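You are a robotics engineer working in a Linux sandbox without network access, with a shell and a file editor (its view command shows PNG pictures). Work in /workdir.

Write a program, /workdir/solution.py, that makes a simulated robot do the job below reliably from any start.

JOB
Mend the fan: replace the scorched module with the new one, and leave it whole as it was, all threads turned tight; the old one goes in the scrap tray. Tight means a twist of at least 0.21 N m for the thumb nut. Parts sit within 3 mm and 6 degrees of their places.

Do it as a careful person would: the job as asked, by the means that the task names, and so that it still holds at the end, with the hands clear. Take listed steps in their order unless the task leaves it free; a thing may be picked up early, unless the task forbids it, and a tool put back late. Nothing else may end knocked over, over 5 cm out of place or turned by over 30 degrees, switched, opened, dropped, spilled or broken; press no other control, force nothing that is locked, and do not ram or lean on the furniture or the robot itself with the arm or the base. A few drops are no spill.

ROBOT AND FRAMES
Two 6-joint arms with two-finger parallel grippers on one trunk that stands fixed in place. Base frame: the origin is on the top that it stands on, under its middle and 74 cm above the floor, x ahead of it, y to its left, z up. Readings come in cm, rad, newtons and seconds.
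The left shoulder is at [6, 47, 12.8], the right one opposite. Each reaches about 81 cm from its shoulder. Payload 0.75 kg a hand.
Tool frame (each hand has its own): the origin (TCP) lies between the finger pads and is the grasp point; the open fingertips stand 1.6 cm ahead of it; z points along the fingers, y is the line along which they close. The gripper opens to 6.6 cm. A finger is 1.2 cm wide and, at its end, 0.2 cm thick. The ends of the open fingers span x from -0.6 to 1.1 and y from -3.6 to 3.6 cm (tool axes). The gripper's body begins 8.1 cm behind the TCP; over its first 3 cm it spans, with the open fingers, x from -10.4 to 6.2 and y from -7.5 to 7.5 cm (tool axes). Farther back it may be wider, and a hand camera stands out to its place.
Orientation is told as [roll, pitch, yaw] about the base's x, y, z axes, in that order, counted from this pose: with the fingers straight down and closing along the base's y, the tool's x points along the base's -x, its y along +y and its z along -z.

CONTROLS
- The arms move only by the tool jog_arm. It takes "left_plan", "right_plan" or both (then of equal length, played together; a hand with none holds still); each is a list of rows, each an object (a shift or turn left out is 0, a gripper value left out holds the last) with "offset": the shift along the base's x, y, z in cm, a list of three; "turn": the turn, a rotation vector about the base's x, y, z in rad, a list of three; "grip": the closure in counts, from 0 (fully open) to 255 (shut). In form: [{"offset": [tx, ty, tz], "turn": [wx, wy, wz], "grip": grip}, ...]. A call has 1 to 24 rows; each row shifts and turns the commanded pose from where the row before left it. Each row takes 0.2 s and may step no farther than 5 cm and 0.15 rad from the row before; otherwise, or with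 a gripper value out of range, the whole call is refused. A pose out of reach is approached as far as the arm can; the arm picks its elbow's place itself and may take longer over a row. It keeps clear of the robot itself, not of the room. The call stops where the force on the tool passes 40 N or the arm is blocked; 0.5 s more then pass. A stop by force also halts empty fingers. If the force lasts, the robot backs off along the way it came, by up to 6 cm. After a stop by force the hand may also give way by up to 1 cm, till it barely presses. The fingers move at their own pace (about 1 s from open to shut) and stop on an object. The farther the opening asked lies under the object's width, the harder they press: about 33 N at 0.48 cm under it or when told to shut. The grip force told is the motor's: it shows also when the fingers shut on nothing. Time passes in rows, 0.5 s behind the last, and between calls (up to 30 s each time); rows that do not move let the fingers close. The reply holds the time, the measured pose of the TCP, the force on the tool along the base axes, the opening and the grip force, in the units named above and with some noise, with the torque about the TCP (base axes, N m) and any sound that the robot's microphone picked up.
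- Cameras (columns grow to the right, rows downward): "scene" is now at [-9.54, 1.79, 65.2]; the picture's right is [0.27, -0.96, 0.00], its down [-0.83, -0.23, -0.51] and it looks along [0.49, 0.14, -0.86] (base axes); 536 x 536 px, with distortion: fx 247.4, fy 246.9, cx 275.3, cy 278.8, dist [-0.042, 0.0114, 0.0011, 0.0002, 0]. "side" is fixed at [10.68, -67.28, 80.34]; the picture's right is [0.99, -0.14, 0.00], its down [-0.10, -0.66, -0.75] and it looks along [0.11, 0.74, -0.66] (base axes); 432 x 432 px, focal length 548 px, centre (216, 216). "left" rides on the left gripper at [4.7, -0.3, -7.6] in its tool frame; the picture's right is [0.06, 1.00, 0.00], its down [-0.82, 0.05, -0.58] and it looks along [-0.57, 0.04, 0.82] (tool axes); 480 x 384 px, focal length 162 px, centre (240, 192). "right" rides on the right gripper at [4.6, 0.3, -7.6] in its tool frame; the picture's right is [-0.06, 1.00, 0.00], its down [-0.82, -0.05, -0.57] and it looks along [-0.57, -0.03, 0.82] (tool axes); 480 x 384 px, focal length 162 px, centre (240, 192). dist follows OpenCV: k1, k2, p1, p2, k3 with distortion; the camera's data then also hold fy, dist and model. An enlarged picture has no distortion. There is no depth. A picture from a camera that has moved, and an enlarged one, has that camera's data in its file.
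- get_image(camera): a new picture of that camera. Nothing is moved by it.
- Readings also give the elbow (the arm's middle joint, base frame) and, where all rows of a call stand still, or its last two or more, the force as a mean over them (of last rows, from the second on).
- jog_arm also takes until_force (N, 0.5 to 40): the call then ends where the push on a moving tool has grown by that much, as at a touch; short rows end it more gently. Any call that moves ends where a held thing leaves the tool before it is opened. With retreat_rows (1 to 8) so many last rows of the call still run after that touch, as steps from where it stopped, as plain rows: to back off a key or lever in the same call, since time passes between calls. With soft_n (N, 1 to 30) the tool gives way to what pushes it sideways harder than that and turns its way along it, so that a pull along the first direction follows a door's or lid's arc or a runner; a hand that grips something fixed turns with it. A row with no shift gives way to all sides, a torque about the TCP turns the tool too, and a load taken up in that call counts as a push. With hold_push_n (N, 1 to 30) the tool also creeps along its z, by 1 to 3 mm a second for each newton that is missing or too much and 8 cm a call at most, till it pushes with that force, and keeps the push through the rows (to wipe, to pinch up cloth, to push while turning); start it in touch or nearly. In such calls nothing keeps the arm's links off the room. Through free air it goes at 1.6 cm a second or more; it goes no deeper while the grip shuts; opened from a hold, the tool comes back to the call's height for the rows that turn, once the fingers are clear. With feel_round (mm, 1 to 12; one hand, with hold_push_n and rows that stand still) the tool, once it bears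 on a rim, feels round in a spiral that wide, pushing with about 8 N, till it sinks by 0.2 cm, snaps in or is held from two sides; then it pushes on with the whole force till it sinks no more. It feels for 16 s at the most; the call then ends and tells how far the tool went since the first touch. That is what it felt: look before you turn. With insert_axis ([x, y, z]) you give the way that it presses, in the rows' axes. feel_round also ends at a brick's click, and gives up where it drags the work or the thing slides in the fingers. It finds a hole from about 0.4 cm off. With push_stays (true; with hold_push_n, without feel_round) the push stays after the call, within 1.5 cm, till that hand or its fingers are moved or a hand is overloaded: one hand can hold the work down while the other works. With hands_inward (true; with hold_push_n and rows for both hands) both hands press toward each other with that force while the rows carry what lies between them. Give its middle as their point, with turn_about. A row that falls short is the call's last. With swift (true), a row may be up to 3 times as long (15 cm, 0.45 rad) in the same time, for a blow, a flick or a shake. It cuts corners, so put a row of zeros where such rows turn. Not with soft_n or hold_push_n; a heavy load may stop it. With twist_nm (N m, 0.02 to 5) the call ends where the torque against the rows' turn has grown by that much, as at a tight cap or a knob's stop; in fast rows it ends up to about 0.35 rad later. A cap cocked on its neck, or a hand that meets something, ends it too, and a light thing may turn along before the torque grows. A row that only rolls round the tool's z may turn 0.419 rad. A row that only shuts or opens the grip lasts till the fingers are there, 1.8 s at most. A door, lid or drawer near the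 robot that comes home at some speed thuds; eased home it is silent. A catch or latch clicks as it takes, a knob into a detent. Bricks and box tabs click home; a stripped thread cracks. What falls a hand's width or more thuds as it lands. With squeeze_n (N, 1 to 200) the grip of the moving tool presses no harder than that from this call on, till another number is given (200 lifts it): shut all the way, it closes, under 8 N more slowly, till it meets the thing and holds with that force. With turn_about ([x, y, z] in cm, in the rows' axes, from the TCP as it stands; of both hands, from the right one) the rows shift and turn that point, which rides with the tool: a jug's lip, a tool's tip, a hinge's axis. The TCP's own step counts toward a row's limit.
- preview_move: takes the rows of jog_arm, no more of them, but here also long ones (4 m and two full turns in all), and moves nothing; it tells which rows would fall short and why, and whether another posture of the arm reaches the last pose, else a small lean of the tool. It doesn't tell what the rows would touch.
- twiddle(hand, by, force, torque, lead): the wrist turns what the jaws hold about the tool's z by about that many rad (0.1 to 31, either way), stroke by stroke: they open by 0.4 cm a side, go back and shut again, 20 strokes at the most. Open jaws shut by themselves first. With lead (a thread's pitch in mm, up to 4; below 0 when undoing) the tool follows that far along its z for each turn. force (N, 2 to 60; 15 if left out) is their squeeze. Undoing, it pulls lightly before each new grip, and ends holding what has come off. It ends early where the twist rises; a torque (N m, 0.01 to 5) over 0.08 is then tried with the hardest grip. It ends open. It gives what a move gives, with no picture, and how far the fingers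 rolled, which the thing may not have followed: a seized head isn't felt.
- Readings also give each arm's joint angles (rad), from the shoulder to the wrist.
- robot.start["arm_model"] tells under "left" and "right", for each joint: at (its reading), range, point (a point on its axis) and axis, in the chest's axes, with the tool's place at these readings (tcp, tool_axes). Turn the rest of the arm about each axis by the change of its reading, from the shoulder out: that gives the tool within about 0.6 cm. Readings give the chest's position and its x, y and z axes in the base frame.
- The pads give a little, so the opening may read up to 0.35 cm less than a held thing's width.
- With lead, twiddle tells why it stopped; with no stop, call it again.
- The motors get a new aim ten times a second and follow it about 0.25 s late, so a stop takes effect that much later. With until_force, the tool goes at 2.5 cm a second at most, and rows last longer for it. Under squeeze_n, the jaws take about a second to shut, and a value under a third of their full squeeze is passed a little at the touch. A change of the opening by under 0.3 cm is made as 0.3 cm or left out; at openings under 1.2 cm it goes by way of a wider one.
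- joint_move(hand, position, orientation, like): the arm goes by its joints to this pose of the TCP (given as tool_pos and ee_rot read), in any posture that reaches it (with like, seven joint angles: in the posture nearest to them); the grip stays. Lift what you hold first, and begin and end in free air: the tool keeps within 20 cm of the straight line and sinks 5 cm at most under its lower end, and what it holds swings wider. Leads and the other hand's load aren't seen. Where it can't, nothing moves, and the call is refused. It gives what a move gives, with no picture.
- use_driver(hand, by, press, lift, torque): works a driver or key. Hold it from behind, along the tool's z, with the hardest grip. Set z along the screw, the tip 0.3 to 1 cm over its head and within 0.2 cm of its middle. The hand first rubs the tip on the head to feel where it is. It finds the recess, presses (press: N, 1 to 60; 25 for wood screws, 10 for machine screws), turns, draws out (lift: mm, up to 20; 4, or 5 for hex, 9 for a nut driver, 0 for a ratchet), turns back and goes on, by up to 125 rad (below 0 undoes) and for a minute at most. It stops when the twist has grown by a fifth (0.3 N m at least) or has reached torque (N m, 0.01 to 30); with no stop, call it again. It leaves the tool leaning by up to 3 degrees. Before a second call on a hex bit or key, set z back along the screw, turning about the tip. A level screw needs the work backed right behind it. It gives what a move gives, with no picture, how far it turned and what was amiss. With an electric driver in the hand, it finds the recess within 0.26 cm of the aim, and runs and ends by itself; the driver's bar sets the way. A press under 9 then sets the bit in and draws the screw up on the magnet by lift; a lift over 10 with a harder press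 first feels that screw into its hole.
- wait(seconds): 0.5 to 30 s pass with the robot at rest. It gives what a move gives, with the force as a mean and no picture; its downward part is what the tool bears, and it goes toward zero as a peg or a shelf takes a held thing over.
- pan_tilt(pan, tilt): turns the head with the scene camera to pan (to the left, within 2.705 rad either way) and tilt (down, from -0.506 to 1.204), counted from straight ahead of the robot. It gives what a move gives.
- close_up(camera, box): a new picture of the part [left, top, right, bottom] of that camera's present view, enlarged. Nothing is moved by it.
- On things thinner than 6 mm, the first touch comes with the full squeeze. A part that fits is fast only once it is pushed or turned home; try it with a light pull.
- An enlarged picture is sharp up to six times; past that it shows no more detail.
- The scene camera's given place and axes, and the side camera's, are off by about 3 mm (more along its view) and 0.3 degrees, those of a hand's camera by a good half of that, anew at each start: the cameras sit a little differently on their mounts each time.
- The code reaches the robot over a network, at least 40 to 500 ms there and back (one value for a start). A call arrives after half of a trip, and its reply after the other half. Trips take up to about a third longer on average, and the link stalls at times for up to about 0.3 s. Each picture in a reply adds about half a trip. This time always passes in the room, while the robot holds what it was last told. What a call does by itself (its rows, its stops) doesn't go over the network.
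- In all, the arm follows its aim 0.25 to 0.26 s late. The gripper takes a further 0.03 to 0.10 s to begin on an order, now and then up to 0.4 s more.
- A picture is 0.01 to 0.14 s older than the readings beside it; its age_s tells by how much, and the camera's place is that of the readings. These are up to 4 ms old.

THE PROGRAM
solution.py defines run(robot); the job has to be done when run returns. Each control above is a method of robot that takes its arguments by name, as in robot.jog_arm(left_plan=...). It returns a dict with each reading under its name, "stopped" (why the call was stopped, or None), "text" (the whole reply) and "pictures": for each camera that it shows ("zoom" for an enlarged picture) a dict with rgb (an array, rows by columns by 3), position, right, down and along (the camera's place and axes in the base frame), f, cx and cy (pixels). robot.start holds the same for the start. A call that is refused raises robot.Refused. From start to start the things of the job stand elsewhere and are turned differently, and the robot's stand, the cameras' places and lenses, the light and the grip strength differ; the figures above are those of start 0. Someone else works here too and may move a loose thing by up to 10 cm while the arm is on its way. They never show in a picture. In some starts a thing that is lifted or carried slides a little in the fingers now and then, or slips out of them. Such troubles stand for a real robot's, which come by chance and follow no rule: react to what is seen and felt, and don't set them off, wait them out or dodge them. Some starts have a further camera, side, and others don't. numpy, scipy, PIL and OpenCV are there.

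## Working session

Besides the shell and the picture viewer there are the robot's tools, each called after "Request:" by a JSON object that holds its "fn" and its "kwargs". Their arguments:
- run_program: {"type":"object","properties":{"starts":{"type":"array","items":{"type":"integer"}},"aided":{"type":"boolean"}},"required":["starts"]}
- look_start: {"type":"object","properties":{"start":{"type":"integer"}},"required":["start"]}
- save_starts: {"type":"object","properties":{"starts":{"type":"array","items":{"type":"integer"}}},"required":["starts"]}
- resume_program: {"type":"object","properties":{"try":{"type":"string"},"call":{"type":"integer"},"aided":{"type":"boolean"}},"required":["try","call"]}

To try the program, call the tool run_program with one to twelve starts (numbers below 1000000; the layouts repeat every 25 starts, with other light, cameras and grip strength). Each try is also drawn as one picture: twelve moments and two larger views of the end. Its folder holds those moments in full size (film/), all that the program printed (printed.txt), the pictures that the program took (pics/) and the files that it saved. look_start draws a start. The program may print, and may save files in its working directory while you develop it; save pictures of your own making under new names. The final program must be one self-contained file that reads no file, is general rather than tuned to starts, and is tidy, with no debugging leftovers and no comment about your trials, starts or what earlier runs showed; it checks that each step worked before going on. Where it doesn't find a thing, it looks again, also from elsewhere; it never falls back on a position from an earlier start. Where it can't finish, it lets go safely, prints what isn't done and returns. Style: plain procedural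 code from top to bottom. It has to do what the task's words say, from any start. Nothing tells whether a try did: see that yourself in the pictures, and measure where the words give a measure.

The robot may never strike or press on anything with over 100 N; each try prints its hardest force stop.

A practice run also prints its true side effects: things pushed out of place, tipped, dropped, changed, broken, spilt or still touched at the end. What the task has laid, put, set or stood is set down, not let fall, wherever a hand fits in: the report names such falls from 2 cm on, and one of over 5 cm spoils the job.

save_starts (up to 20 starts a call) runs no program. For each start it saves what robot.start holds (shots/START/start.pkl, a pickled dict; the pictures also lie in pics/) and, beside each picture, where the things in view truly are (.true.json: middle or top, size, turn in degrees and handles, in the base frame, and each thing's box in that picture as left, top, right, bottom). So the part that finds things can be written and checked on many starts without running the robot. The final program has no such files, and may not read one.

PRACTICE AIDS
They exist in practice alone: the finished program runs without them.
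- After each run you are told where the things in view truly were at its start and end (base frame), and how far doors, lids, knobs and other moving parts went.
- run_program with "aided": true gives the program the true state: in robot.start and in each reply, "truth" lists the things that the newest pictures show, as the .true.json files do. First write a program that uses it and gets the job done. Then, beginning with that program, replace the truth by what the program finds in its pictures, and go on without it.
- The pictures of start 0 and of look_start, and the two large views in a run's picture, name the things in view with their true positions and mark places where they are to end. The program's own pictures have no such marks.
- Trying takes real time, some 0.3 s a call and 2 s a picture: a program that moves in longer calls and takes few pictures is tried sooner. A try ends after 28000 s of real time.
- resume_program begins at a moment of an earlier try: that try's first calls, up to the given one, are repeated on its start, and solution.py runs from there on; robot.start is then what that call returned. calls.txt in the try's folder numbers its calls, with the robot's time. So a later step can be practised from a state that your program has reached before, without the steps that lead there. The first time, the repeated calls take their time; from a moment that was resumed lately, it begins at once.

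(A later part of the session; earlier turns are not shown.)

```bash
cd /workdir && cat b_see.py
```

```text
# ---------------------------------------------------------------- shapes of the things

DARK, BRIGHT, WARM = ("grey", -1), ("grey", 1), ("warm", 1)
MODULE_SEAT, HEAD_SEAT, NUT_SEAT, NUT_ON_TIP, STUD_TOP = 6.2, 6.8, 11.25, 11.87, 12.2
REST_TOP, TRAY_FLOOR, FINGER_LENGTH = 1.4, 0.4, 1.6


def rectangle(half_x, half_y, corner=0.0):
    arcs = []
    for quarter, (sx, sy) in enumerate(((1, 1), (-1, 1), (-1, -1), (1, -1))):
        angles = (quarter + np.linspace(0, 1, 4 if corner else 1)) * np.pi / 2
        arcs.append(np.c_[sx * (half_x - corner) + corner * np.cos(angles), sy * (half_y - corner) + corner * np.sin(angles)])
    return np.vstack(arcs + [arcs[0][:1]])


def circle(radius, count):
    angles = np.linspace(0, 2 * np.pi, count + 1)
    return radius * np.c_[np.cos(angles), np.sin(angles)]


def outline(paths, height, shade, near=None, step=0.2, probe=(0.35, 0.35), exact=True):
    """Points along level paths that have the thing on their left. Sides that face the camera show at the height `near`."""
    points, normals = [], []
    for path in np.array(paths, float):
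        for a, b in zip(path[:-1], path[1:]):
            length = np.linalg.norm(b - a)
            count = max(1, int(length / step))
            points += [[*(a + (b - a) * (k + 0.5) / count), height] for k in range(count)]
            normals += [[(b - a)[1] / length, -(b - a)[0] / length, 0.0]] * count
    return {"points": np.array(points), "normals": np.array(normals), "drop": 0.0 if near is None else height - near,
            "shade": shade, "probe": probe, "exact": exact}


def block(half_x, half_y, low, high, y=0.0):
    return np.array([[-half_x, y - half_y, low], [half_x, y + half_y, high]])


def solid(outlines, blocks, folds):
    """A shape: what shows of it, what it hides, and in how many turns it looks the same."""
    return {"outlines": outlines, "blocks": blocks, "folds": folds}


def stack(*layers):
    """One shape out of (shape, height) pairs."""
    return solid([dict(line, points=line["points"] + z * UP) for shape, z in layers for line in shape["outlines"]],
                 [corners + z * UP for shape, z in layers for corners in shape["blocks"]],
                 min(shape["folds"] for shape, _ in layers))


FOOT = solid([outline([rectangle(6.2, 4.17, 1.3)], 0.6, DARK, step=0.3, probe=(0.3, 0.7))],
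             [block(3.2, 0.9, 0.7, 5.2), block(3.0, 1.9, 5.0, 6.1), block(0.4, 0.4, MODULE_SEAT, STUD_TOP)], 2)
OLD_MODULE = solid([outline([rectangle(2.2, 2.2)], 0.6, WARM)], [block(2.15, 2.15, 0.0, 0.5)], 4)
NEW_MODULE = solid([outline([rectangle(2.2, 2.2)], 0.6, BRIGHT)], OLD_MODULE["blocks"], 4)
HEAD = solid([outline([rectangle(2.7, 2.19)], 4.45, DARK, near=np.nan),
              outline([circle(0.5, 12) + [0.0, -5.4]], 2.5, WARM, probe=(0.4, 0.6), exact=False)],
             [block(2.65, 2.15, 0.6, 4.4), block(1.3, 1.1, 1.1, 3.7, y=-3.3), block(7.7, 0.5, 1.8, 3.2, y=-5.0)], 1)
NUT = solid([outline([circle(1.535, 36)], 1.58, WARM)], [block(1.2, 1.2, 0.0, 1.4)], 12)
LOOSE_HEAD = solid([outline([rectangle(2.7, 2.19)], 4.45, DARK, near=0.3), HEAD["outlines"][1]], HEAD["blocks"], 1)
LOOSE_NUT = solid([outline([circle(1.535, 36)], 1.58, WARM, near=0.1),
                   outline([circle(0.3, 8)], 1.58, DARK, probe=(0.3, 0.6), exact=False)], NUT["blocks"], 12)
REST_END = np.array([[2.3, -1.4], [3.5, -1.4], [3.5, 1.4], [2.3, 1.4]])
MODULE_ON_REST = stack((NEW_MODULE, REST_TOP), (solid([outline([REST_END, -REST_END], REST_TOP, WARM, exact=False)], [], 2), 0.0))
TRAY = solid([outline([rectangle(6.5, 5.0, 1.0)], 2.2, BRIGHT, step=0.5, probe=(0.2, 0.45)),
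              outline([rectangle(6.1, 4.6, 0.7)], 2.2, DARK, step=0.5, probe=(0.4, 0.2), exact=False)], [], 2)
FINGER_END = np.array([[-0.70, 3.70], [-0.79, 3.355], [0.28, 3.355], [0.95, 3.70]])
FINGERTIPS = solid([outline([path], -FINGER_LENGTH, DARK, step=0.08, probe=(0.15, 0.15))
                    for path in (FINGER_END, FINGER_END[::-1] * [1, -1])], [], 1)


# ---------------------------------------------------------------- cameras

def from_tool(view, tcp, tool):
    """A hand's view as it is with the tool at this pose."""
    eye, axes = state[view["hand"]]["mount"]
    return dict(view, tcp=tcp, tool=tool, eye=tcp + tool @ eye, axes=axes @ tool.T)


def tilted(view, tilt):
    return from_tool(view, view["tcp"], matrix([*tilt, 0.0]) @ view["tool"]) if view["hand"] else view


def as_view(picture, hand=None):
    rgb = picture["rgb"].astype(np.float32)
    view = {"hand": hand, "f": picture["f"], "centre": np.array([picture["cx"], picture["cy"]]),
            "eye": np.array(picture["position"], float), "axes": orthonormal([picture["right"], picture["down"], picture["along"]]),
            "rgb": rgb, "grey": np.log(rgb.mean(axis=2) + 8), "warm": 0.5 * np.log((rgb[..., 0] + 12) / (rgb[..., 2] + 12))}
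    if not hand:
        return view
    eye, axes = state[hand]["told_mount"]
    tool = view["axes"].T @ axes
    view.update(opening=float(read(hand, "grip_width")), held=state[hand]["held"])
    return from_tool(view, view["eye"] - tool @ eye, true_axes(hand, tool))


def project(view, points):
    rays = (points - view["eye"]) @ view["axes"].T
    return view["centre"] + view["f"] * rays[..., :2] / np.maximum(rays[..., 2:], 0.1)


def placed(points, place):
    return points @ spin(place[3]).T + place[:3]


def box_around(view, points, size):
    """The part of a picture of this size that shows the points."""
    pixels = project(view, points)
    low, high = pixels.min(axis=0), pixels.max(axis=0)
    half = size / 2 * np.clip(((high - low) / size).max(), 1 / 6, 1)
    middle = np.clip((low + high) / 2, half, size - half)
    return np.r_[middle - half, middle + half].tolist()


def hand_view(hand, shape, place, margin, in_hand=False):
    """An enlarged picture of a shape at a place: on the table, or in the frame of the hand held fingers down."""
    position, axes = tool_pose(hand)
    pose = (np.zeros(3), FINGERS_DOWN) if in_hand else (position, true_axes(hand, axes))
    points = np.vstack([line["points"] + margin * line["normals"] for line in shape["outlines"]])
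    lens = state[hand]["lens"]
    box = box_around(from_tool(dict(lens, hand=hand), *pose), placed(points, place), 2 * lens["centre"])
    view = as_view(call("close_up", camera=hand, box=box)["pictures"]["zoom"], hand)
    return from_tool(dict(view, held=None), *pose) if in_hand else view


def table_view(middle, reach):
    """A picture of a part of the table from the head."""
    call("pan_tilt", pan=float(np.arctan2(middle[1], max(middle[0], 0) + 10)), tilt=1.15)
    whole = as_view(call("get_image", camera="scene")["pictures"]["scene"])
    points = np.c_[middle[:2] + circle(max(reach, 28.0), 8), np.zeros(9)]
    box = box_around(whole, points, np.array(whole["rgb"].shape[1::-1]))
    return without_paper(as_view(call("close_up", camera="scene", box=box)["pictures"]["zoom"]))


def without_paper(view):
    """A view with any large sheet of paper blanked out: its drawings look like the parts."""
    pale = (view["grey"] > np.median(view["grey"]) + 0.3) & (np.abs(view["warm"] - np.median(view["warm"])) < 0.15)
    blank = np.zeros(pale.shape, np.uint8)
    for contour in cv2.findContours(pale.astype(np.uint8), cv2.RETR_EXTERNAL, cv2.CHAIN_APPROX_SIMPLE)[0]:
        if cv2.contourArea(contour) > 170 * (view["f"] / view["eye"][2]) ** 2:
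            cv2.fillPoly(blank, [cv2.convexHull(contour)], 1)
    return dict(view, **{channel: np.where(blank, np.float32(np.nan), view[channel]) for channel in ("grey", "warm")})


# ---------------------------------------------------------------- finding shapes in pictures

def sample(image, pixels):
    at = (pixels - 0.5).astype(np.float32)
    return cv2.remap(image, at[..., 0], at[..., 1], cv2.INTER_LINEAR, borderMode=cv2.BORDER_CONSTANT, borderValue=np.nan)


def crosses(eye, points, blocks, beyond):
    """Which rays from the eye pass through a block before they have gone `beyond` times the way to their point."""
    way = points - eye + 1e-9
    hit = np.zeros(len(points), bool)
    for low, high in blocks:
        a, b = (low - eye) / way, (high - eye) / way
        enter, leave = np.minimum(a, b).max(axis=1), np.maximum(a, b).min(axis=1)
        hit |= (leave > np.maximum(enter, 0)) & (enter < beyond)
    return hit


def behind_hand(view, points):
    """Which points the fingers, or the part between them, hide."""
    eye, points = ((p - view["tcp"]) @ view["tool"] @ FINGERS_DOWN for p in (view["eye"], points))
    gap = view["opening"] / 2 - 0.25
    fingers = [block(half_x, 3.0, low, high, y=side * (gap + 3.0))
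               for side in (-1, 1) for half_x, low, high in ((0.9, -1.9, 0.0), (1.7, 0.0, 2.5), (2.6, 2.5, 7.0))]
    hidden = crosses(eye, points, fingers, 1.1)
    if view["held"]:
        hold = view["held"]["hold"]
        eye, points = ((p - hold[:3]) @ spin(hold[3]) for p in (eye, points))
        hidden |= crosses(eye, points, [corners + [[-0.2], [0.2]] for corners in view["held"]["shape"]["blocks"]], 1.0)
    return hidden


def in_sight(view, shape, place):
    """The outlines of a shape at a place, cut down to the points that the view can show."""
    eye = spin(-place[3]) @ (view["eye"] - place[:3])
    seen = []
    for line in shape["outlines"]:
        points, normals = line["points"].copy(), line["normals"]
        points[((eye - points) * normals).sum(axis=1) > 0.0, 2] -= line["drop"]
        keep = np.isfinite(points[:, 2])
        points, normals = points[keep], normals[keep]
        beside = points + 0.2 * normals
        pixels = project(view, placed(points, place))
        keep = ((pixels > 5) & (pixels < np.array(view["rgb"].shape[1::-1]) - 5)).all(axis=1)
        if line["exact"]:
            keep &= ~crosses(eye, beside, shape["blocks"], 50 if line["shade"] is DARK else 0.99)
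        if view["hand"]:
            keep &= ~behind_hand(view, placed(beside, place))
        if keep.sum() > 3:
            seen.append(dict(line, points=points[keep], normals=normals[keep]))
    return seen


def flatten(view, image, middle, height, cells, pitch):
    """A picture redrawn on a level plane, as a square of 2 cells + 1 on a side with x along its rows."""
    steps = np.arange(-cells, cells + 1) * pitch
    x, y = np.meshgrid(middle[0] + steps, middle[1] + steps)
    size = view["f"] * pitch / np.linalg.norm(np.r_[middle[:2], height] - view["eye"])
    return sample(cv2.GaussianBlur(image, (0, 0), max(0.6 * size, 0.5)), project(view, np.dstack([x, y, np.full(x.shape, height)])))


def contrast_maps(view, lines, middle, yaws, cells, pitch):
    """For every outline, yaw and shift on the table: how well the picture shows the contrast expected across it."""
    margin = int((max(np.hypot(*line["points"][:, :2].T).max() for line in lines) + 1) / pitch) + 2
    side, planes = 2 * cells + 1, {}
    maps = np.zeros((len(lines), len(yaws), side, side), np.float32)
    for n, line in enumerate(lines):
        channel, sign = line["shade"]
        every = max(1, len(line["points"]) // 40)
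        points, normals = line["points"][::every], line["normals"][::every]
        for z in set(points[:, 2]):
            planes[z] = flatten(view, view[channel], middle, middle[2] + z, cells + margin, pitch) * np.float32(4 * sign)
        for k, yaw in enumerate(yaws):
            inner, outer = (np.round((points + d * normals) @ spin(yaw).T / pitch).astype(int) + margin
                            for d in (-line["probe"][0], line["probe"][1]))
            for z, a, b in zip(points[:, 2], inner, outer):
                step = planes[z][a[1]:a[1] + side, a[0]:a[0] + side] - planes[z][b[1]:b[1] + side, b[0]:b[0] + side]
                maps[n, k] += np.fmax(np.minimum(step, 1), -0.3) / len(points)
            maps[n, k] = cv2.GaussianBlur(maps[n, k], (3, 3), 0.15 / pitch)
    return maps


def candidates(view, shape, middle, reach):
    """The three likeliest places of a shape within a wide reach, at any yaw."""
    pitch = 0.3
    cells, yaws = int(reach / pitch), np.arange(0, 2 * np.pi / shape["folds"], 0.12)
    total = np.zeros((len(yaws), 2 * cells + 1, 2 * cells + 1))
    for some in np.array_split(np.arange(len(yaws)), len(yaws) // 4):
        lines = in_sight(view, shape, np.r_[middle[:3], yaws[some].mean()]) or shape["outlines"]
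        total[some] = contrast_maps(view, lines, middle, yaws[some], cells, pitch).mean(axis=0)
    for _ in range(3):
        k, row, column = np.unravel_index(total.argmax(), total.shape)
        yield np.array([middle[0] + (column - cells) * pitch, middle[1] + (row - cells) * pitch, middle[2], yaws[k]])
        total[:, max(row - 12, 0):row + 13, max(column - 12, 0):column + 13] = -np.inf


def summit(scores):
    """The index of the highest score; where the top is flat, of its middle."""
    top = np.argwhere(scores > scores.max() - 0.015)
    return top[np.argmin(((top - top.mean(axis=0)) ** 2).sum(axis=1))]


def match(view, shape, place, reach, turn, slack):
    """A shape's outlines near a place, each with its own best place within a slack of the others, and their mean score."""
    lines = in_sight(view, shape, place)
    if not lines:
        return [], [place], 0.0
    pitch = 0.125
    cells, spare = int((reach + slack) / pitch), int(slack / pitch)
    yaws = place[3] + np.arange(-int(turn / 0.05), int(turn / 0.05) + 1) * 0.05
    maps = contrast_maps(view, lines, place, yaws, cells, pitch)
    total = maximum_filter(maps, (1, 1, 2 * spare + 1, 2 * spare + 1)).sum(axis=0) + 0.1 * maps.sum(axis=0)
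    k, row, column = summit(total)
    top, left = max(row - spare, 0), max(column - spare, 0)
    windows, places = maps[:, k, top:row + spare + 1, left:column + spare + 1], []
    for window in windows:
        r, c = summit(window)
        places.append(np.array([place[0] + (left + c - cells) * pitch, place[1] + (top + r - cells) * pitch, place[2], yaws[k]]))
    return lines, places, windows.max(axis=(1, 2)).mean()


def edges_near(view, line, place, reach):
    """The sharp edges across an outline's points: the whole outline is shifted onto the best first, then each point."""
    pixels = project(view, placed(line["points"], place))
    outward, along = ((project(view, placed(line["points"] + 0.01 * way, place)) - pixels) / 0.01
                      for way in (line["normals"], np.cross(UP, line["normals"])))
    along /= np.linalg.norm(along, axis=1)[:, None]
    across = along[:, ::-1] * [1, -1]
    across *= np.sign((across * outward).sum(axis=1))[:, None]
    scale = (across * outward).sum(axis=1)
    half = int(2 * (1.8 * reach * scale.max() + 8))
    steps = np.arange(-half, half + 1) / 2
    channel, sign = line["shade"]
    image = (view["rgb"] @ np.float32([1, 0, -1] if channel == "warm" else [1 / 3] * 3)) * -sign
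    profile = np.mean([sample(image, pixels[:, None] + t * along[:, None] + steps[:, None] * across[:, None])
                       for t in range(-4, 5)], axis=0)
    rise = np.nan_to_num(np.gradient(profile, axis=1)) * 2
    rise = gaussian_filter1d(rise, 1.5, axis=1) - 0.9 * gaussian_filter1d(rise, 6.0, axis=1)
    shifts = np.array([(x, y) for x in np.linspace(-1, 1, 25) for y in np.linspace(-1, 1, 25)])
    moved = scale[:, None] * (line["normals"][:, :2] @ shifts.T) * reach
    strength = maximum_filter(np.sqrt(rise.clip(0, 9)), (1, 1 + 2 * int(reach * scale.mean() / 6)))
    votes = np.take_along_axis(strength, np.round(2 * moved).astype(int) + half, axis=1).sum(axis=0)
    apart = steps - moved[:, np.argmax(votes * (1 - 0.05 * (shifts ** 2).sum(axis=1))), None]
    apart /= np.maximum(reach * scale / 4, 2.0)[:, None]
    peaks = (rise > np.roll(rise, 1, axis=1)) & (rise >= np.roll(rise, -1, axis=1)) & (np.abs(apart) <= 1)
    best = np.argmax(rise * peaks * np.exp(-0.5 * apart ** 2), axis=1).clip(1, len(steps) - 2)
    before, at, after = (rise[np.arange(len(best)), best + d] for d in (-1, 0, 1))
    offset = steps[best] + 0.25 * (before - after) / np.minimum(before - 2 * at + after, -1e-6)
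    good = peaks[np.arange(len(best)), best] & (at > 0.4)
    return line["points"][good], (pixels + offset[:, None] * across)[good], (across / scale[:, None])[good]


def solve(view, marks, values, prior, doubt, loose):
    """The place (x, y, z, yaw) and the tilt of the tool that bring marked points onto their edges, and what each misses by."""
    points, pixels, across = marks

    def misses(v):
        return ((project(tilted(view, v[4:]), placed(points, v)) - pixels) * across).sum(axis=1)

    weights = 1.0
    for _ in range(3):
        values = least_squares(lambda v: np.r_[weights * misses(v) / 0.05, (v - prior) / doubt], values, method="lm", max_nfev=100).x
        weights = 1 / np.sqrt(1 + (misses(values) / loose) ** 2)
    return values, misses(values)


def refine(view, shape, values, prior, doubt, reaches):
    """Draw a shape onto the sharp edges, in ever narrower steps. Returns its place and the share of its edges found."""
    for reach in reaches:
        seen = tilted(view, values[4:])
        lines = [line for line in in_sight(seen, shape, values) if line["exact"]]
        if not lines:
            return prior, 0.0
        marks = [np.vstack(part) for part in zip(*(edges_near(seen, line, values, reach) for line in lines))]
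        values, misses = solve(view, marks, values, prior, doubt, max(reach / 8, 0.02))
    return values, (np.abs(misses) < 0.04).sum() / sum(len(line["points"]) for line in lines)


def fit(view, shape, prior, doubt, reach, turn, slack):
    """Fit a shape to a view. Returns its place with the tool's tilt, its contrast score and the share of its edges found."""
    values = prior
    for wide in (reach, slack):
        seen = tilted(view, values[4:])
        lines, places, _ = match(seen, shape, values[:4], wide, turn, slack)
        if not lines:
            return prior, 0.0, 0.0
        points = np.vstack([line["points"] for line in lines] * 2)
        pixels = np.vstack([project(seen, placed(line["points"], at)) for line, at in zip(lines, places)] * 2)
        size = np.linalg.norm(placed(points, places[0]) - seen["eye"], axis=1)[:, None] / view["f"] / 3
        marks = points, pixels, size * np.repeat(np.eye(2), len(points) // 2, axis=0)
        values, _ = solve(view, marks, np.r_[np.mean(places, axis=0), values[4:]], prior, doubt, 0.1)
    values, share = max((refine(view, shape, start, prior, doubt, (0.9, 0.4, 0.2, 0.1)[first:])
                         for start in (values, prior) for first in (0, 1)), key=lambda found: found[1])
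    return values, match(tilted(view, values[4:]), shape, values[:4], 0.13, 0.0, 0.13)[2], share
```

```bash
cd /workdir && sed -n 1,420p c_job.py
```

```text
# ---------------------------------------------------------------- moving about

TRAVEL_HEIGHT, REST_HEIGHT = 18.5, 31.0
ROLL_LIMIT = 2.9
EASY_REACH, LOW_REACH = 49.0, 55.0


def from_shoulder(hand, point):
    """The distance and the direction of a point from a shoulder, seen from above."""
    way = point[..., :2] - state[hand]["points"][0, :2]
    return np.linalg.norm(way, axis=-1), np.arctan2(way[..., 1], way[..., 0])


def hand_for(place, preferred):
    """The preferred hand if it reaches a place, or else the nearer one."""
    return min(HANDS, key=lambda hand: (max(from_shoulder(hand, place)[0], LOW_REACH), hand != preferred))


def highest(hand, position, axes):
    """The position, lowered as far as needed for the arm to reach it with some ease, and the joint angles about there."""
    spare = spin(from_shoulder(hand, position)[1]) @ [0.5, 0.0, 0.8]
    for sink in np.arange(0.0, max(position[2] - 14.5, 0.1), 0.5):
        q = inverse(hand, position + spare - sink * UP, axes)
        if q is not None:
            return position - sink * UP, q
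    raise Mishap(f"the {hand} arm cannot reach {np.round(position, 1)}")


def pose_for(hand, place, height, turn):
    """The pose that brings the held part, or else the grasp point, to a height over a place and a turn against it."""
    hold = state[hand]["held"]["hold"] if state[hand]["held"] else np.zeros(6)
    yaw = spin(place[3] + turn - hold[3])
    position = place[:3] + height * UP - yaw @ hold[:3]
    wanted = axes = yaw @ matrix([*hold[4:], 0.0]) @ FINGERS_DOWN
    for _ in range(3):
        axes = matrix(-wrist_axes(hand, highest(hand, position, axes)[1]) @ state[hand]["wrist_error"]) @ wanted
    return position, axes


def travel(hand, position, axes, within=0.06):
    """Go to a pose; unless it is close by, the way leads over everything on the table."""
    here, here_axes = tool_pose(hand)
    if np.hypot(*(position - here)[:2]) > 1.2 or np.linalg.norm(rotvec(axes @ here_axes.T)) > 0.3:
        height = max(TRAVEL_HEIGHT, here[2], position[2])
        if height > here[2] + 0.5:
            move(hand, highest(hand, np.r_[here[:2], height], here_axes)[0], here_axes)
        move(hand, highest(hand, np.r_[position[:2], height], axes)[0], axes)
    settle(hand, highest(hand, position, axes)[0], axes, within)


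def clear_off(hand):
    """Raise a hand and take it to its side, out of the head's view."""
    position, axes = tool_pose(hand)
    rest = np.r_[state[hand]["points"][0, :2] * [1.0, 0.92] + [24.0, 0.0], REST_HEIGHT]
    if np.linalg.norm(position - rest) < 9.0:
        return
    raised = np.r_[position[:2], max(position[2], REST_HEIGHT)]
    if inverse(hand, raised + 4 * UP, axes) is None:
        travel(hand, np.r_[position[:2], max(position[2], TRAVEL_HEIGHT)], axes, 1.0)
        raised, axes, _ = forward(hand, joints(hand) - [0.0, 0.22, 0.0, 0.0, 0.0, 0.0])
    move(hand, raised, axes)
    move(hand, rest + max(raised[2] - REST_HEIGHT, 0.0) * UP, FINGERS_DOWN, 3.0)


def lower(hand, position, axes, step):
    """Go straight down to a pose in small steps, until something is in the way. Returns the height still missing."""
    missed = []
    for _ in range(60):
        z = read(hand, "tool_pos")[2]
        way = min(z - position[2], step)
        if way < 0.1 or len(missed) == 2:
            break
        move(hand, np.r_[position[:2], z - way], axes)
        short = read(hand, "tool_pos")[2] - z + way
        missed = missed + [short] if short / way > 0.6 else []
    if missed:
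        lean = state[hand]["lean"]
        play(hand, [{"offset": [0.0, 0.0, sum(missed)]}])
        state[hand]["lean"] = lean
    return read(hand, "tool_pos")[2] - position[2]


def lift(hand, position, axes, step):
    """Go straight up to a pose in small steps."""
    for _ in range(30):
        z = read(hand, "tool_pos")[2]
        if z > position[2] - 0.1:
            return
        move(hand, np.r_[position[:2], min(z + step, position[2])], axes)
    raise Mishap("the hand is held down")


def set_grip(hand, opening):
    play(hand, [{"grip": int(255 * (1 - min(opening / FULL_OPENING, 1)))}])


def roll(hand, angle, step, **options):
    """Turn the tool about its own axis, counter-clockwise as seen from above."""
    count = int(abs(angle) / step) + 1
    return play(hand, [{"turn": (state[hand]["aim"][1][:, 2] * -angle / count).tolist()}] * count, **options)


# ---------------------------------------------------------------- finding things

WIDE_AREAS = np.array([[18.0, 17.0, 0.0], [22.0, -15.0, 0.0], [35.0, 30.0, 0.0], [5.0, 30.0, 0.0]])
SMALL_AREAS = np.array([[26.0, 12.0, 0.0], [10.0, 18.0, 0.0], [28.0, 32.0, 0.0], [26.0, -12.0, 0.0], [10.0, -18.0, 0.0]])


def new_site(name, shape, look, score, place=None):
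    """A thing on the table: its shape, its look from afar, the contrast score that it has to reach and its place (x, y, z, yaw)."""
    return {"name": name, "shape": shape, "look": look, "score": score, "place": place, "home": None}


def overhead_view(middle, reach):
    """A picture of a part of the table from a hand held high over it."""
    hand = hand_for(middle, state["worker"])
    distance, direction = from_shoulder(hand, middle)
    position = middle + spin(direction) @ [np.clip(distance, 20.0, 46.0) - distance, 0.0, 25.0]
    travel(hand, position, spin(direction) @ FINGERS_DOWN, 1.0)
    return without_paper(hand_view(hand, NUT, np.r_[middle, 0.0], reach))


def guesses(site):
    """Places where a thing seems to be, in one view after another: around its last place, then all over the table."""
    shape, last = site["look"], site["place"]
    searches = [(table_view, middle, 30.0) for middle in WIDE_AREAS] + [(overhead_view, middle, 13.0) for middle in SMALL_AREAS]
    if last is not None:
        searches = [(viewer, np.r_[last[:2], 0.0], 13.0) for viewer in (table_view, overhead_view)] + searches
    for viewer, middle, reach in searches:
        for hand in HANDS:
            clear_off(hand)
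        view = viewer(middle, reach + 4.0)
        found = [match(view, shape, place, 0.6, 0.1, 0.0) for place in candidates(view, shape, middle, reach)]
        for _, (place, *_), score in sorted(found, key=lambda each: -each[2]):
            if score > site["score"]:
                yield place if last is None else np.r_[place[:3], last[3] + wrap(place[3] - last[3], 2 * np.pi / shape["folds"])]
    site["place"] = last
    raise Mishap(f"the {site['name']} is not to be seen")


def observe(hand, site, reach, lean=0.002):
    """Measure a thing with a hand's camera. Returns its place and the tilt of the tool, or None if it is not there."""
    view = hand_view(hand, site["shape"], site["place"], reach + 1.2)
    values, score, share = fit(view, site["shape"], np.r_[site["place"], 0.0, 0.0], np.array([5.0, 5.0, 0.5, 0.3, lean, lean]),
                               reach, 0.1 + 0.06 * reach, 0.4 + 7 * lean)
    return values if share > 0.48 and score + share > site["score"] + 0.55 else None


def check_hold(hand):
    """Measure where the held part lies in the hand; it may have slid down. Returns whether it has been made out."""
    part, found = state[hand]["held"], []
    view = hand_view(hand, part["shape"], part["hold"], 1.4, in_hand=True)
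    for slide in (0.0, 0.6, 1.2, 1.8):
        found.append(fit(view, part["shape"], part["hold"] - [0.0, 0.0, slide, 0.0, 0.0, 0.0],
                         np.array([0.5, 0.1, 0.5, 0.03, 0.003, 0.05]), 0.8, 0.0, 0.13))
        if found[-1][2] > 0.8:
            break
    values, _, share = max(found, key=lambda each: each[2])
    if share > 0.6:
        part["hold"] = values
    return share > 0.6


def awkwardness(hand, site, turns):
    """For each turn over a site: how far it twists the wrist, and how near it brings the hand's bulky side to the stud or the post."""
    held = state[hand]["held"]
    yaws = site["place"][3] + np.array(turns) - (held["hold"][3] if held else 0.0)
    twists = np.abs(wrap(yaws - from_shoulder(hand, site["place"])[1]))
    bulks = site["place"][:2] + 4.0 * np.c_[np.cos(yaws), np.sin(yaws)]
    tall = [np.zeros(2)] + ([] if site is state["fan"] else [state["fan"]["place"][:2]])
    return 100 * (twists > ROLL_LIMIT) + twists + sum(np.maximum(9.5 - np.linalg.norm(bulks - point, axis=1), 0.0) for point in tall)


def line_up(hand, site, heights, turns, lean=0.002, level=0, extra_cost=0.0):
    """Come down over a site, correcting by the hand's camera at each of the heights; it is sought anew if it has gone.

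    Returns the turn chosen and the tilt of the tool as it was last seen.
    """
    search, turn = None, None
    for _ in range(20):
        if turn is None:
            turn = turns[np.argmin(awkwardness(hand, site, turns) + extra_cost)]
        travel(hand, *pose_for(hand, site["place"], heights[level], turn), 0.06 if level == len(heights) - 1 else 0.15)
        if state[hand]["held"] and not check_hold(hand):
            raise Mishap(f"the {state[hand]['held']['name']} lies askew in the fingers")
        values = observe(hand, site, 1.0 if level else 3.0, lean)
        shift = np.inf if values is None else np.hypot(*(values[:2] - site["place"][:2]))
        if values is not None:
            site["place"] = values[:4]
            site["home"] = values[:4] if search or site["home"] is None else site["home"]
        elif level == 0:
            search = search or guesses(site)
            site["place"] = next(search)
        if shift > 0.7:
            level, turn = 0, None
        elif level < len(heights) - 1:
            level += 1
        else:
            return turn, values[4:]
    raise Mishap(f"the hand does not come into line with the {site['name']}")


def free_spot(part, hands):
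    """A place on the bare table with room for a part, within the reach of these hands."""
    for hand in HANDS:
        clear_off(hand)
    fan, pitch, cells = state["fan"]["place"], 0.5, 80
    middle = np.r_[fan[:2] + np.mean([state[hand]["points"][0, :2] for hand in hands], axis=0), 0.0] / 2
    view = table_view(middle, cells * pitch)
    grey, warm = (flatten(view, view[channel], middle, 0.0, cells, pitch) for channel in ("grey", "warm"))
    bare = ((np.hypot(*np.gradient(grey)) + np.hypot(*np.gradient(warm)) < 0.06)
            & (np.abs(grey - np.nanmedian(grey)) < 0.6) & (np.abs(warm - np.nanmedian(warm)) < 0.1))
    room, headroom = (distance_transform_edt(np.pad(mask, 1))[1:-1, 1:-1] * pitch for mask in (bare, np.isfinite(grey)))
    spots = middle[:2] + np.dstack(np.meshgrid(*[np.arange(-cells, cells + 1) * pitch] * 2))
    to_fan, direction = np.linalg.norm(spots - fan[:2], axis=2), from_shoulder(hands[0], spots)[1]
    margins = [headroom - 9, to_fan - 7 - part["span"], np.linalg.norm(spots, axis=2) - 7 - part["span"], spots[..., 0] + 5]
    for hand in hands:
        margins += [from_shoulder(hand, spots)[0] - 21, LOW_REACH - 2 - from_shoulder(hand, spots)[0]]
    rows, columns = np.indices(room.shape)
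    for x, y, radius in part["room"]:
        shift = (x + 1j * y) * np.exp(1j * direction) / pitch
        margins.append(map_coordinates(room, [rows + shift.imag, columns + shift.real], order=1) - radius)
    margin = np.min(margins, axis=0)
    best = np.unravel_index(np.argmax(np.minimum(margin, 2.5) - 0.03 * to_fan), margin.shape)
    if margin[best] < -1.0:
        raise Mishap(f"there is no room on the table for the {part['name']}")
    return np.r_[spots[best], 0.0, direction[best]]


# ---------------------------------------------------------------- calibration

def calibrate(hand, site):
    """Find how the camera sits on the hand, from the fingertips, and how the hand leans, from a thing that stands level."""
    arm = state[hand]
    height = max(line["points"][:, 2].max() for line in site["shape"]["outlines"]) / 2 + 10.5
    set_grip(hand, FULL_OPENING)
    for twist in () if arm["calibrated"] else (0.0, 0.7, -0.7, 1.4, -1.4, 2.1):
        turn = from_shoulder(hand, site["place"])[1] + twist - site["place"][3]
        travel(hand, *pose_for(hand, site["place"], 20.0, turn), 0.5)
        view = dict(hand_view(hand, FINGERTIPS, np.zeros(4), 0.9, in_hand=True), hand=None)
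        values, _, share = fit(view, FINGERTIPS, np.zeros(6), np.array([0.3, 0.3, 0.3, 0.01, 1.0, 1.0]), 0.7, 0.0, 0.13)
        if share > 0.85:
            arm["mount"] = (arm["mount"][0] - FINGERS_DOWN @ values[:3], arm["mount"][1])
            break
    _, tilt = line_up(hand, site, [height + 3.0], [0.0, np.pi], lean=0.1)
    arm["wrist_error"] += np.linalg.solve(wrist_axes(hand, joints(hand)), [*tilt, 0.0])
    for _ in range(3):
        rolls, readings = [], []
        for quarter in (0.0, np.pi / 2, np.pi):
            turn, tilt = line_up(hand, site, [height], quarter + np.array([0.0, -0.5, 0.5]), lean=0.02)
            rolls.append([1.0, np.exp(1j * (site["place"][3] + turn))])
            readings.append([complex(*site["place"][:2]), complex(*tilt)])
        (steady, turning), misfit = np.linalg.lstsq(rolls, readings, rcond=None)[:2]
        if misfit[0] < 0.15 ** 2 and misfit[1] < 0.012 ** 2 and abs(turning[0]) < 0.3:
            arm["wrist_error"] += np.linalg.solve(wrist_axes(hand, joints(hand)), [steady[1].real, steady[1].imag, 0.0])
            skew = FINGERS_DOWN @ matrix([turning[1].real, turning[1].imag, 0.0]) @ FINGERS_DOWN
            arm["mount"] = (skew @ arm["mount"][0] - FINGERS_DOWN @ [turning[0].real, turning[0].imag, 0.0], arm["mount"][1] @ skew.T)
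            break
    arm["calibrated"] = True


# ---------------------------------------------------------------- handling parts

def new_part(name, shape, look, stud_seat, width, grasp_height, grip_turns, span, room):
    """A loose part: its height on the stud, how it is gripped, how far it juts out and the discs (x, y, radius) that it covers."""
    return {"name": name, "shape": shape, "look": look, "stud_seat": stud_seat, "width": width, "grasp_height": grasp_height,
            "grip_turns": np.array(grip_turns), "span": span, "room": room, "site": None, "seat": 0.0, "last": None}


def site_for(part, place):
    return new_site(part["name"], part["shape"], part["look"], 0.55, place)


def record(part, site, seat=0.0):
    """Note at which site and height a part lies, and what the fan looks like then."""
    fan = state["fan"]
    part.update(site=site, seat=seat)
    layers = sorted(((each["shape"], each["seat"]) for each in state["parts"] if each["site"] is fan), key=lambda layer: layer[1])
    fan["shape"] = fan["look"] = stack((FOOT, 0.0), *(layers[1:] or layers))


def grasp(hand, part, height):
    """Shut the fingers on a part whose underside lies this far below the grasp point."""
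    set_grip(hand, 0.0)
    if not grips(hand, part):
        raise Mishap(f"the fingers have missed the {part['name']}")
    part["hold"] = np.array([0.0, 0.0, -height, 0.0, 0.0, 0.0])
    state[hand]["held"] = part


def let_go(hand):
    part, state[hand]["held"] = state[hand]["held"], None
    if part:
        part["last"] = np.r_[read(hand, "tool_pos")[:2], 0.0, 0.0]
    set_grip(hand, read(hand, "grip_width") + 1.6)


def take(hand, part):
    """Grip a part where it lies and raise it straight up, clear of the stud if it is on it."""
    site, seat, fan = part["site"], part["seat"], state["fan"]
    folds, turns = part["shape"]["folds"], part["grip_turns"]
    if site is not fan:
        part.update(site=None, last=site["place"])
    set_grip(hand, part["width"] + 1.8)
    height = max(seat + part["grasp_height"], FINGER_LENGTH + 0.4)
    turn, _ = line_up(hand, site, [max(height + 7.0, 15.0), height + 2.6, height], turns, 0.01,
                      extra_cost=awkwardness(hand, fan, turns) if folds == 1 else 0.0)
    position, axes = pose_for(hand, site["place"], height, turn)
    settle(hand, position, axes)
    if height > seat + part["grasp_height"]:
        lower(hand, position - 1.0 * UP, axes, 0.2)
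    grasp(hand, part, read(hand, "tool_pos")[2] - site["place"][2] - seat)
    part["hold"][3] = wrap(-turn, 2 * np.pi / folds)
    record(part, None)
    lift(hand, position + (STUD_TOP - seat + 0.8 if site is fan else 1.5) * UP, axes, 0.5)


def lies_at(hand, part, place):
    """Whether the hand's camera sees a part at this place."""
    values = observe(hand, dict(site_for(part, place), score=0.4), 1.0)
    return values is not None and np.hypot(*(values[:2] - place[:2])) < 0.8 and abs(values[2] - place[2]) < 0.45


def set_down(hand, place):
    """Lower the held part at a place until it rests there, let go and see that it lies there."""
    part = state[hand]["held"]
    travel(hand, *pose_for(hand, place, 4.0, 0.0), 0.2)
    check_hold(hand)
    position, axes = pose_for(hand, place, 0.0, 0.0)
    lower(hand, position + 1.0 * UP, axes, 0.6)
    if not 0.1 < lower(hand, position - 1.5 * UP, axes, 0.25) < 2.8:
        raise Mishap(f"the {part['name']} does not come to rest on the table")
    let_go(hand)
    place = np.r_[place[:2], read(hand, "tool_pos")[2] - max(-part["hold"][2], FINGER_LENGTH), place[3]]
    lift(hand, position + 3.5 * UP, axes, 1.2)
    if not lies_at(hand, part, place):
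        raise Mishap(f"the {part['name']} does not lie where it was put")
    record(part, site_for(part, place))


def put_on_stud(hand):
    """Lower the held part over the stud's tip, trying all round if it does not go on, and let go of it on its seat."""
    part, fan = state[hand]["held"], state["fan"]
    depth = STUD_TOP - part["stud_seat"]
    turns = [0.0] if part["shape"]["folds"] == 1 else part["grip_turns"]
    for count, aside in enumerate(np.vstack([np.zeros((2, 2)), circle(0.2, 6)[1:]])):
        turns = [line_up(hand, fan, STUD_TOP + np.array([2.0, 0.6]), turns, level=min(count, 1))[0]]
        tip, axes = pose_for(hand, fan["place"] + [*aside, 0.0, 0.0], STUD_TOP, turns[0])
        settle(hand, tip + 0.6 * UP, axes, 0.04)
        if lower(hand, tip - min(depth, 0.8) * UP, axes, 0.2) < min(depth, 0.8) / 2 + 0.05:
            lower(hand, tip - (depth - 1.6) * UP, axes, 0.4)
            if 0.3 < lower(hand, tip - (depth + 0.8) * UP, axes, 0.2) < 1.25:
                break
        lift(hand, tip + 0.6 * UP, axes, 0.4)
    else:
        raise Mishap(f"the {part['name']} does not go onto the stud")
    let_go(hand)
    lift(hand, read(hand, "tool_pos") + 2.6 * UP, axes, 0.9)
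    if not lies_at(hand, part, fan["place"] + [0.0, 0.0, part["stud_seat"], 0.0]):
        raise Mishap(f"the {part['name']} does not sit on the stud")
    record(part, fan, part["stud_seat"])


def free_hands():
    """Put down what the hands still hold, open them and raise them."""
    for hand in HANDS:
        part, (position, axes) = state[hand]["held"], tool_pose(hand)
        carrying = part and grips(hand, part)
        if carrying and part["site"]:
            lower(hand, position - 1.5 * UP, axes, 0.25)
        if not carrying or part["site"]:
            let_go(hand)
        if position[2] < TRAVEL_HEIGHT:
            lift(hand, highest(hand, np.r_[position[:2], TRAVEL_HEIGHT], axes)[0], axes, 0.8)
        if state[hand]["held"]:
            set_down(hand, free_spot(part, [hand]))


def locate(part):
    """Find a part that has left the hand: it has dropped onto the stud, or lies on the table."""
    fan, hand = state["fan"], state["worker"]
    if np.hypot(*(part["last"] - fan["place"])[:2]) < 2.0:
        travel(hand, *pose_for(hand, fan["place"], TRAVEL_HEIGHT, from_shoulder(hand, fan["place"])[1] - fan["place"][3]), 0.3)
        if lies_at(hand, part, fan["place"] + [0.0, 0.0, part["stud_seat"], 0.0]):
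            record(part, fan, part["stud_seat"])
            return
    site = site_for(part, part["last"])
    site["place"] = next(guesses(site))
    record(part, site)


# ---------------------------------------------------------------- the thumb nut

STROKE = 5.4
PITCH = 0.1
TIGHT_READING = 0.34


def grip_nut(hand, nut, twist):
    """Shut the fingers on the nut where it sits on the stud, with the wrist twisted so far from the middle of its range."""
    fan, height = state["fan"], nut["seat"] + nut["grasp_height"]
    position, axes = tool_pose(hand)
    near = np.linalg.norm(fan["place"][:3] + height * UP - position) < 1.2
    if near:
        lift(hand, np.r_[position[:2], fan["place"][2] + height], axes, 0.4)
        roll(hand, twist - joints(hand)[5], 0.41)
    else:
        set_grip(hand, nut["width"] + 1.6)
    for _ in range(3):
        yaw = fan["place"][3]
        turn = from_shoulder(hand, fan["place"])[1] + twist - yaw
        line_up(hand, fan, [height + 3.0, height], [turn], 0.01, int(near))
        if abs(fan["place"][3] - yaw) < 0.15:
            break
    settle(hand, *pose_for(hand, fan["place"], height, turn), 0.04)
    grasp(hand, nut, nut["grasp_height"])
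```

```bash
cd /workdir && sed -n 421,900p c_job.py
```

```text
def bear_down(hand, force):
    """Press the fan onto the table by its nut, so that it does not turn along. Returns the push that has been added."""
    added = 0.0
    for _ in range(4):
        missing = min(force - read(hand, "contact_force")[2], 10.0, force + 10.0 - added)
        if missing > 1.5:
            press(hand, missing)
            added += missing
    return added


def turn_nut(hand, nut, angle, step, force, **options):
    """Give the gripped nut one stroke. Returns whether the twist has ended it."""
    start, added = joints(hand)[5], bear_down(hand, force)
    stopped = roll(hand, angle, step, **options)
    if not stopped:
        press(hand, -added)
    record(nut, nut["site"], np.clip(nut["seat"] + PITCH * (joints(hand)[5] - start) / (2 * np.pi), NUT_SEAT, NUT_ON_TIP))
    return stopped


def unscrew(hand, nut):
    """Undo the nut until it can be raised without the fan coming along."""
    fan = state["fan"]
    for _ in range(16):
        grip_nut(hand, nut, -STROKE / 2)
        step, force = (0.1, 15.0) if nut["seat"] == NUT_SEAT else (0.3, 10.0)
        turn_nut(hand, nut, STROKE, step, force)
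        if nut["seat"] == NUT_ON_TIP:
            position, axes = tool_pose(hand)
            record(nut, None)
            lift(hand, position + 1.2 * UP, axes, 0.4)
            values = observe(hand, fan, 1.0)
            if values is not None and values[2] < fan["place"][2] + 0.5:
                return
            record(nut, fan, NUT_ON_TIP)
            lower(hand, position - 0.5 * UP, axes, 0.3)
        let_go(hand)
    raise Mishap("the thumb nut does not come off")


def tighten(hand, nut):
    """Turn the nut in small steps, reading the twist after each. Returns whether it has got tight."""
    grip_nut(hand, nut, 0.3)
    added, tight = bear_down(hand, 15.0), False
    for _ in range(14):
        roll(hand, -0.035, 0.02)
        tight = read(hand, "wrist_torque")[2] > TIGHT_READING
        if tight:
            break
    press(hand, -added)
    let_go(hand)
    return tight


def screw_down(nut):
    """Run the nut down until it bears, then tighten it."""
    hand = state["worker"]
    for _ in range(16):
        grip_nut(hand, nut, STROKE / 2)
        bears = turn_nut(hand, nut, -STROKE, 0.11, 12.0, twist_nm=0.1)
        let_go(hand)
        if bears and tighten(hand, nut):
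            return
    raise Mishap("the thumb nut does not get tight")


def shift_fan(nut, offset):
    """Carry the whole fan by its tight nut, just off the table, to an offset from the place where it was found."""
    fan, hand = state["fan"], state["worker"]
    change = fan["home"] + offset - fan["place"]
    if np.hypot(*change[:2]) < 2.0 and abs(change[3]) < 0.2:
        return
    grip_nut(hand, nut, 0.0)
    position, axes = tool_pose(hand)
    turn = read(hand, "ee_rot")[2] - fan["place"][3]
    lift(hand, position + 0.8 * UP, axes, 0.4)
    fan["place"] = fan["home"] + offset
    position, axes = pose_for(hand, fan["place"], nut["seat"], turn)
    settle(hand, position + 0.8 * UP, axes, 0.2)
    lower(hand, position - 1.0 * UP, axes, 0.25)
    let_go(hand)


# ---------------------------------------------------------------- the job

def survey(nut, rest):
    """Find the things, choose the hand that is to work on the fan, and draw the fan nearer if that hand hardly reaches it."""
    fan = state["fan"]
    for site in (fan, rest, state["tray"]):
        if site["place"] is None:
            site["place"] = next(guesses(site))
    hand = state["worker"] = min(HANDS, key=lambda each: from_shoulder(each, fan["place"])[0])
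    calibrate(hand, fan)
    distance, direction = from_shoulder(hand, fan["home"])
    if distance > EASY_REACH + 2.0:
        shift_fan(nut, np.r_[spin(direction)[:, 0] * max(EASY_REACH - distance, -4.0), 0.0])
        calibrate(hand, fan)


def has_arrived(part, goal):
    if goal is state["tray"] and part["site"] is not state["fan"]:
        return (np.abs((part["site"]["place"] - goal["place"])[:3] @ spin(goal["place"][3]))[:2] < [5.0, 3.5]).all()
    return part["site"] is not state["fan"] if goal is None else part["site"] is goal


def bring(part, goal):
    """Bring a part onto the fan's stud, into the tray or, with no goal, onto the table; one hand may pass it to the other there."""
    fan, worker = state["fan"], state["worker"]
    receiver = hand_for(goal["place"], worker) if goal is state["tray"] else worker
    for _ in range(3):
        if has_arrived(part, goal):
            return
        hand = worker if part["site"] is fan else hand_for(part["site"]["place"], receiver)
        spot = free_spot(part, [receiver, hand]) if goal is None or hand != receiver else None
        clear_off("right" if hand == "left" else "left")
        if not state[hand]["calibrated"]:
            calibrate(hand, part["site"])
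        if part["site"] is fan and part["shape"] is NUT:
            unscrew(hand, part)
        else:
            take(hand, part)
        if spot is not None:
            set_down(hand, spot)
        elif goal is fan:
            put_on_stud(hand)
        else:
            turn, _ = line_up(hand, goal, [12.0], [np.pi / 2, -np.pi / 2])
            set_down(hand, goal["place"] + [0.0, 0.0, TRAY_FLOOR + 0.3, turn])
    raise Mishap(f"the {part['name']} has not come to its place")


def inspect(nut):
    """Look the whole fan over from above."""
    fan, hand = state["fan"], state["worker"]
    line_up(hand, fan, [TRAVEL_HEIGHT], [0.0, np.pi], 0.01)
    if not lies_at(hand, nut, fan["place"] + [0.0, 0.0, NUT_SEAT, 0.0]):
        raise Mishap("the thumb nut does not sit down on the head")


def recover():
    free_hands()
    for part in state["parts"]:
        if part["site"] is None:
            locate(part)


def persist(remedy, step, *arguments):
    """Do a step, starting it again after the remedy if something goes wrong. Returns whether it has been done."""
    for attempt in range(6):
        try:
            if attempt:
                remedy()
            step(*arguments)
            return True
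        except (Mishap, ValueError) as reason:
            print(f"Trouble: {reason}")
    return False


def run(robot):
    set_up(robot)
    disc, blades = [(0.0, 0.0, 4.5)], [(x, -5.0, 2.8) for x in (-6.5, -3.0, 0.0, 3.0, 6.5)]
    nut = new_part("thumb nut", NUT, LOOSE_NUT, NUT_ON_TIP, 2.95, 2.1, np.arange(4) * np.pi / 2, 7.0, disc)
    head = new_part("fan head", HEAD, LOOSE_HEAD, HEAD_SEAT, 5.35, 4.0, [np.pi / 2, -np.pi / 2], 9.0, [(0.0, 0.0, 5.5)] + blades)
    old = new_part("scorched module", OLD_MODULE, OLD_MODULE, MODULE_SEAT, 4.35, 1.25, [0.0, np.pi], 6.0, disc)
    new = new_part("new module", NEW_MODULE, NEW_MODULE, MODULE_SEAT, 4.35, 1.25, [0.0, np.pi], 6.0, disc)
    fan = new_site("fan", FOOT, FOOT, 0.62)
    rest = new_site("new module", MODULE_ON_REST, MODULE_ON_REST, 0.65)
    tray = new_site("scrap tray", TRAY, TRAY, 0.47)
    state.update(fan=fan, tray=tray, parts=[nut, head, old, new], worker=HANDS[0])
    for part, site, seat in ((old, fan, MODULE_SEAT), (head, fan, HEAD_SEAT), (nut, fan, NUT_SEAT), (new, rest, REST_TOP)):
        record(part, site, seat)
    steps = [("find the things", survey, nut, rest),
             ("take the thumb nut off", bring, nut, None),
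             ("take the head off", bring, head, None),
             ("put the scorched module in the tray", bring, old, tray),
             ("put the new module on", bring, new, fan),
             ("put the head back", bring, head, fan),
             ("put the thumb nut back", bring, nut, fan),
             ("tighten the thumb nut", screw_down, nut),
             ("stand the fan in its place", shift_fan, nut, np.zeros(4)),
             ("check the mended fan", inspect, nut)]
    while steps and persist(recover, *steps[0][1:]):
        steps.pop(0)
    if steps:
        print("Not done: " + "; ".join(step[0] for step in steps))
    persist(free_hands, free_hands)
    for hand in HANDS:
        persist(free_hands, clear_off, hand)
```

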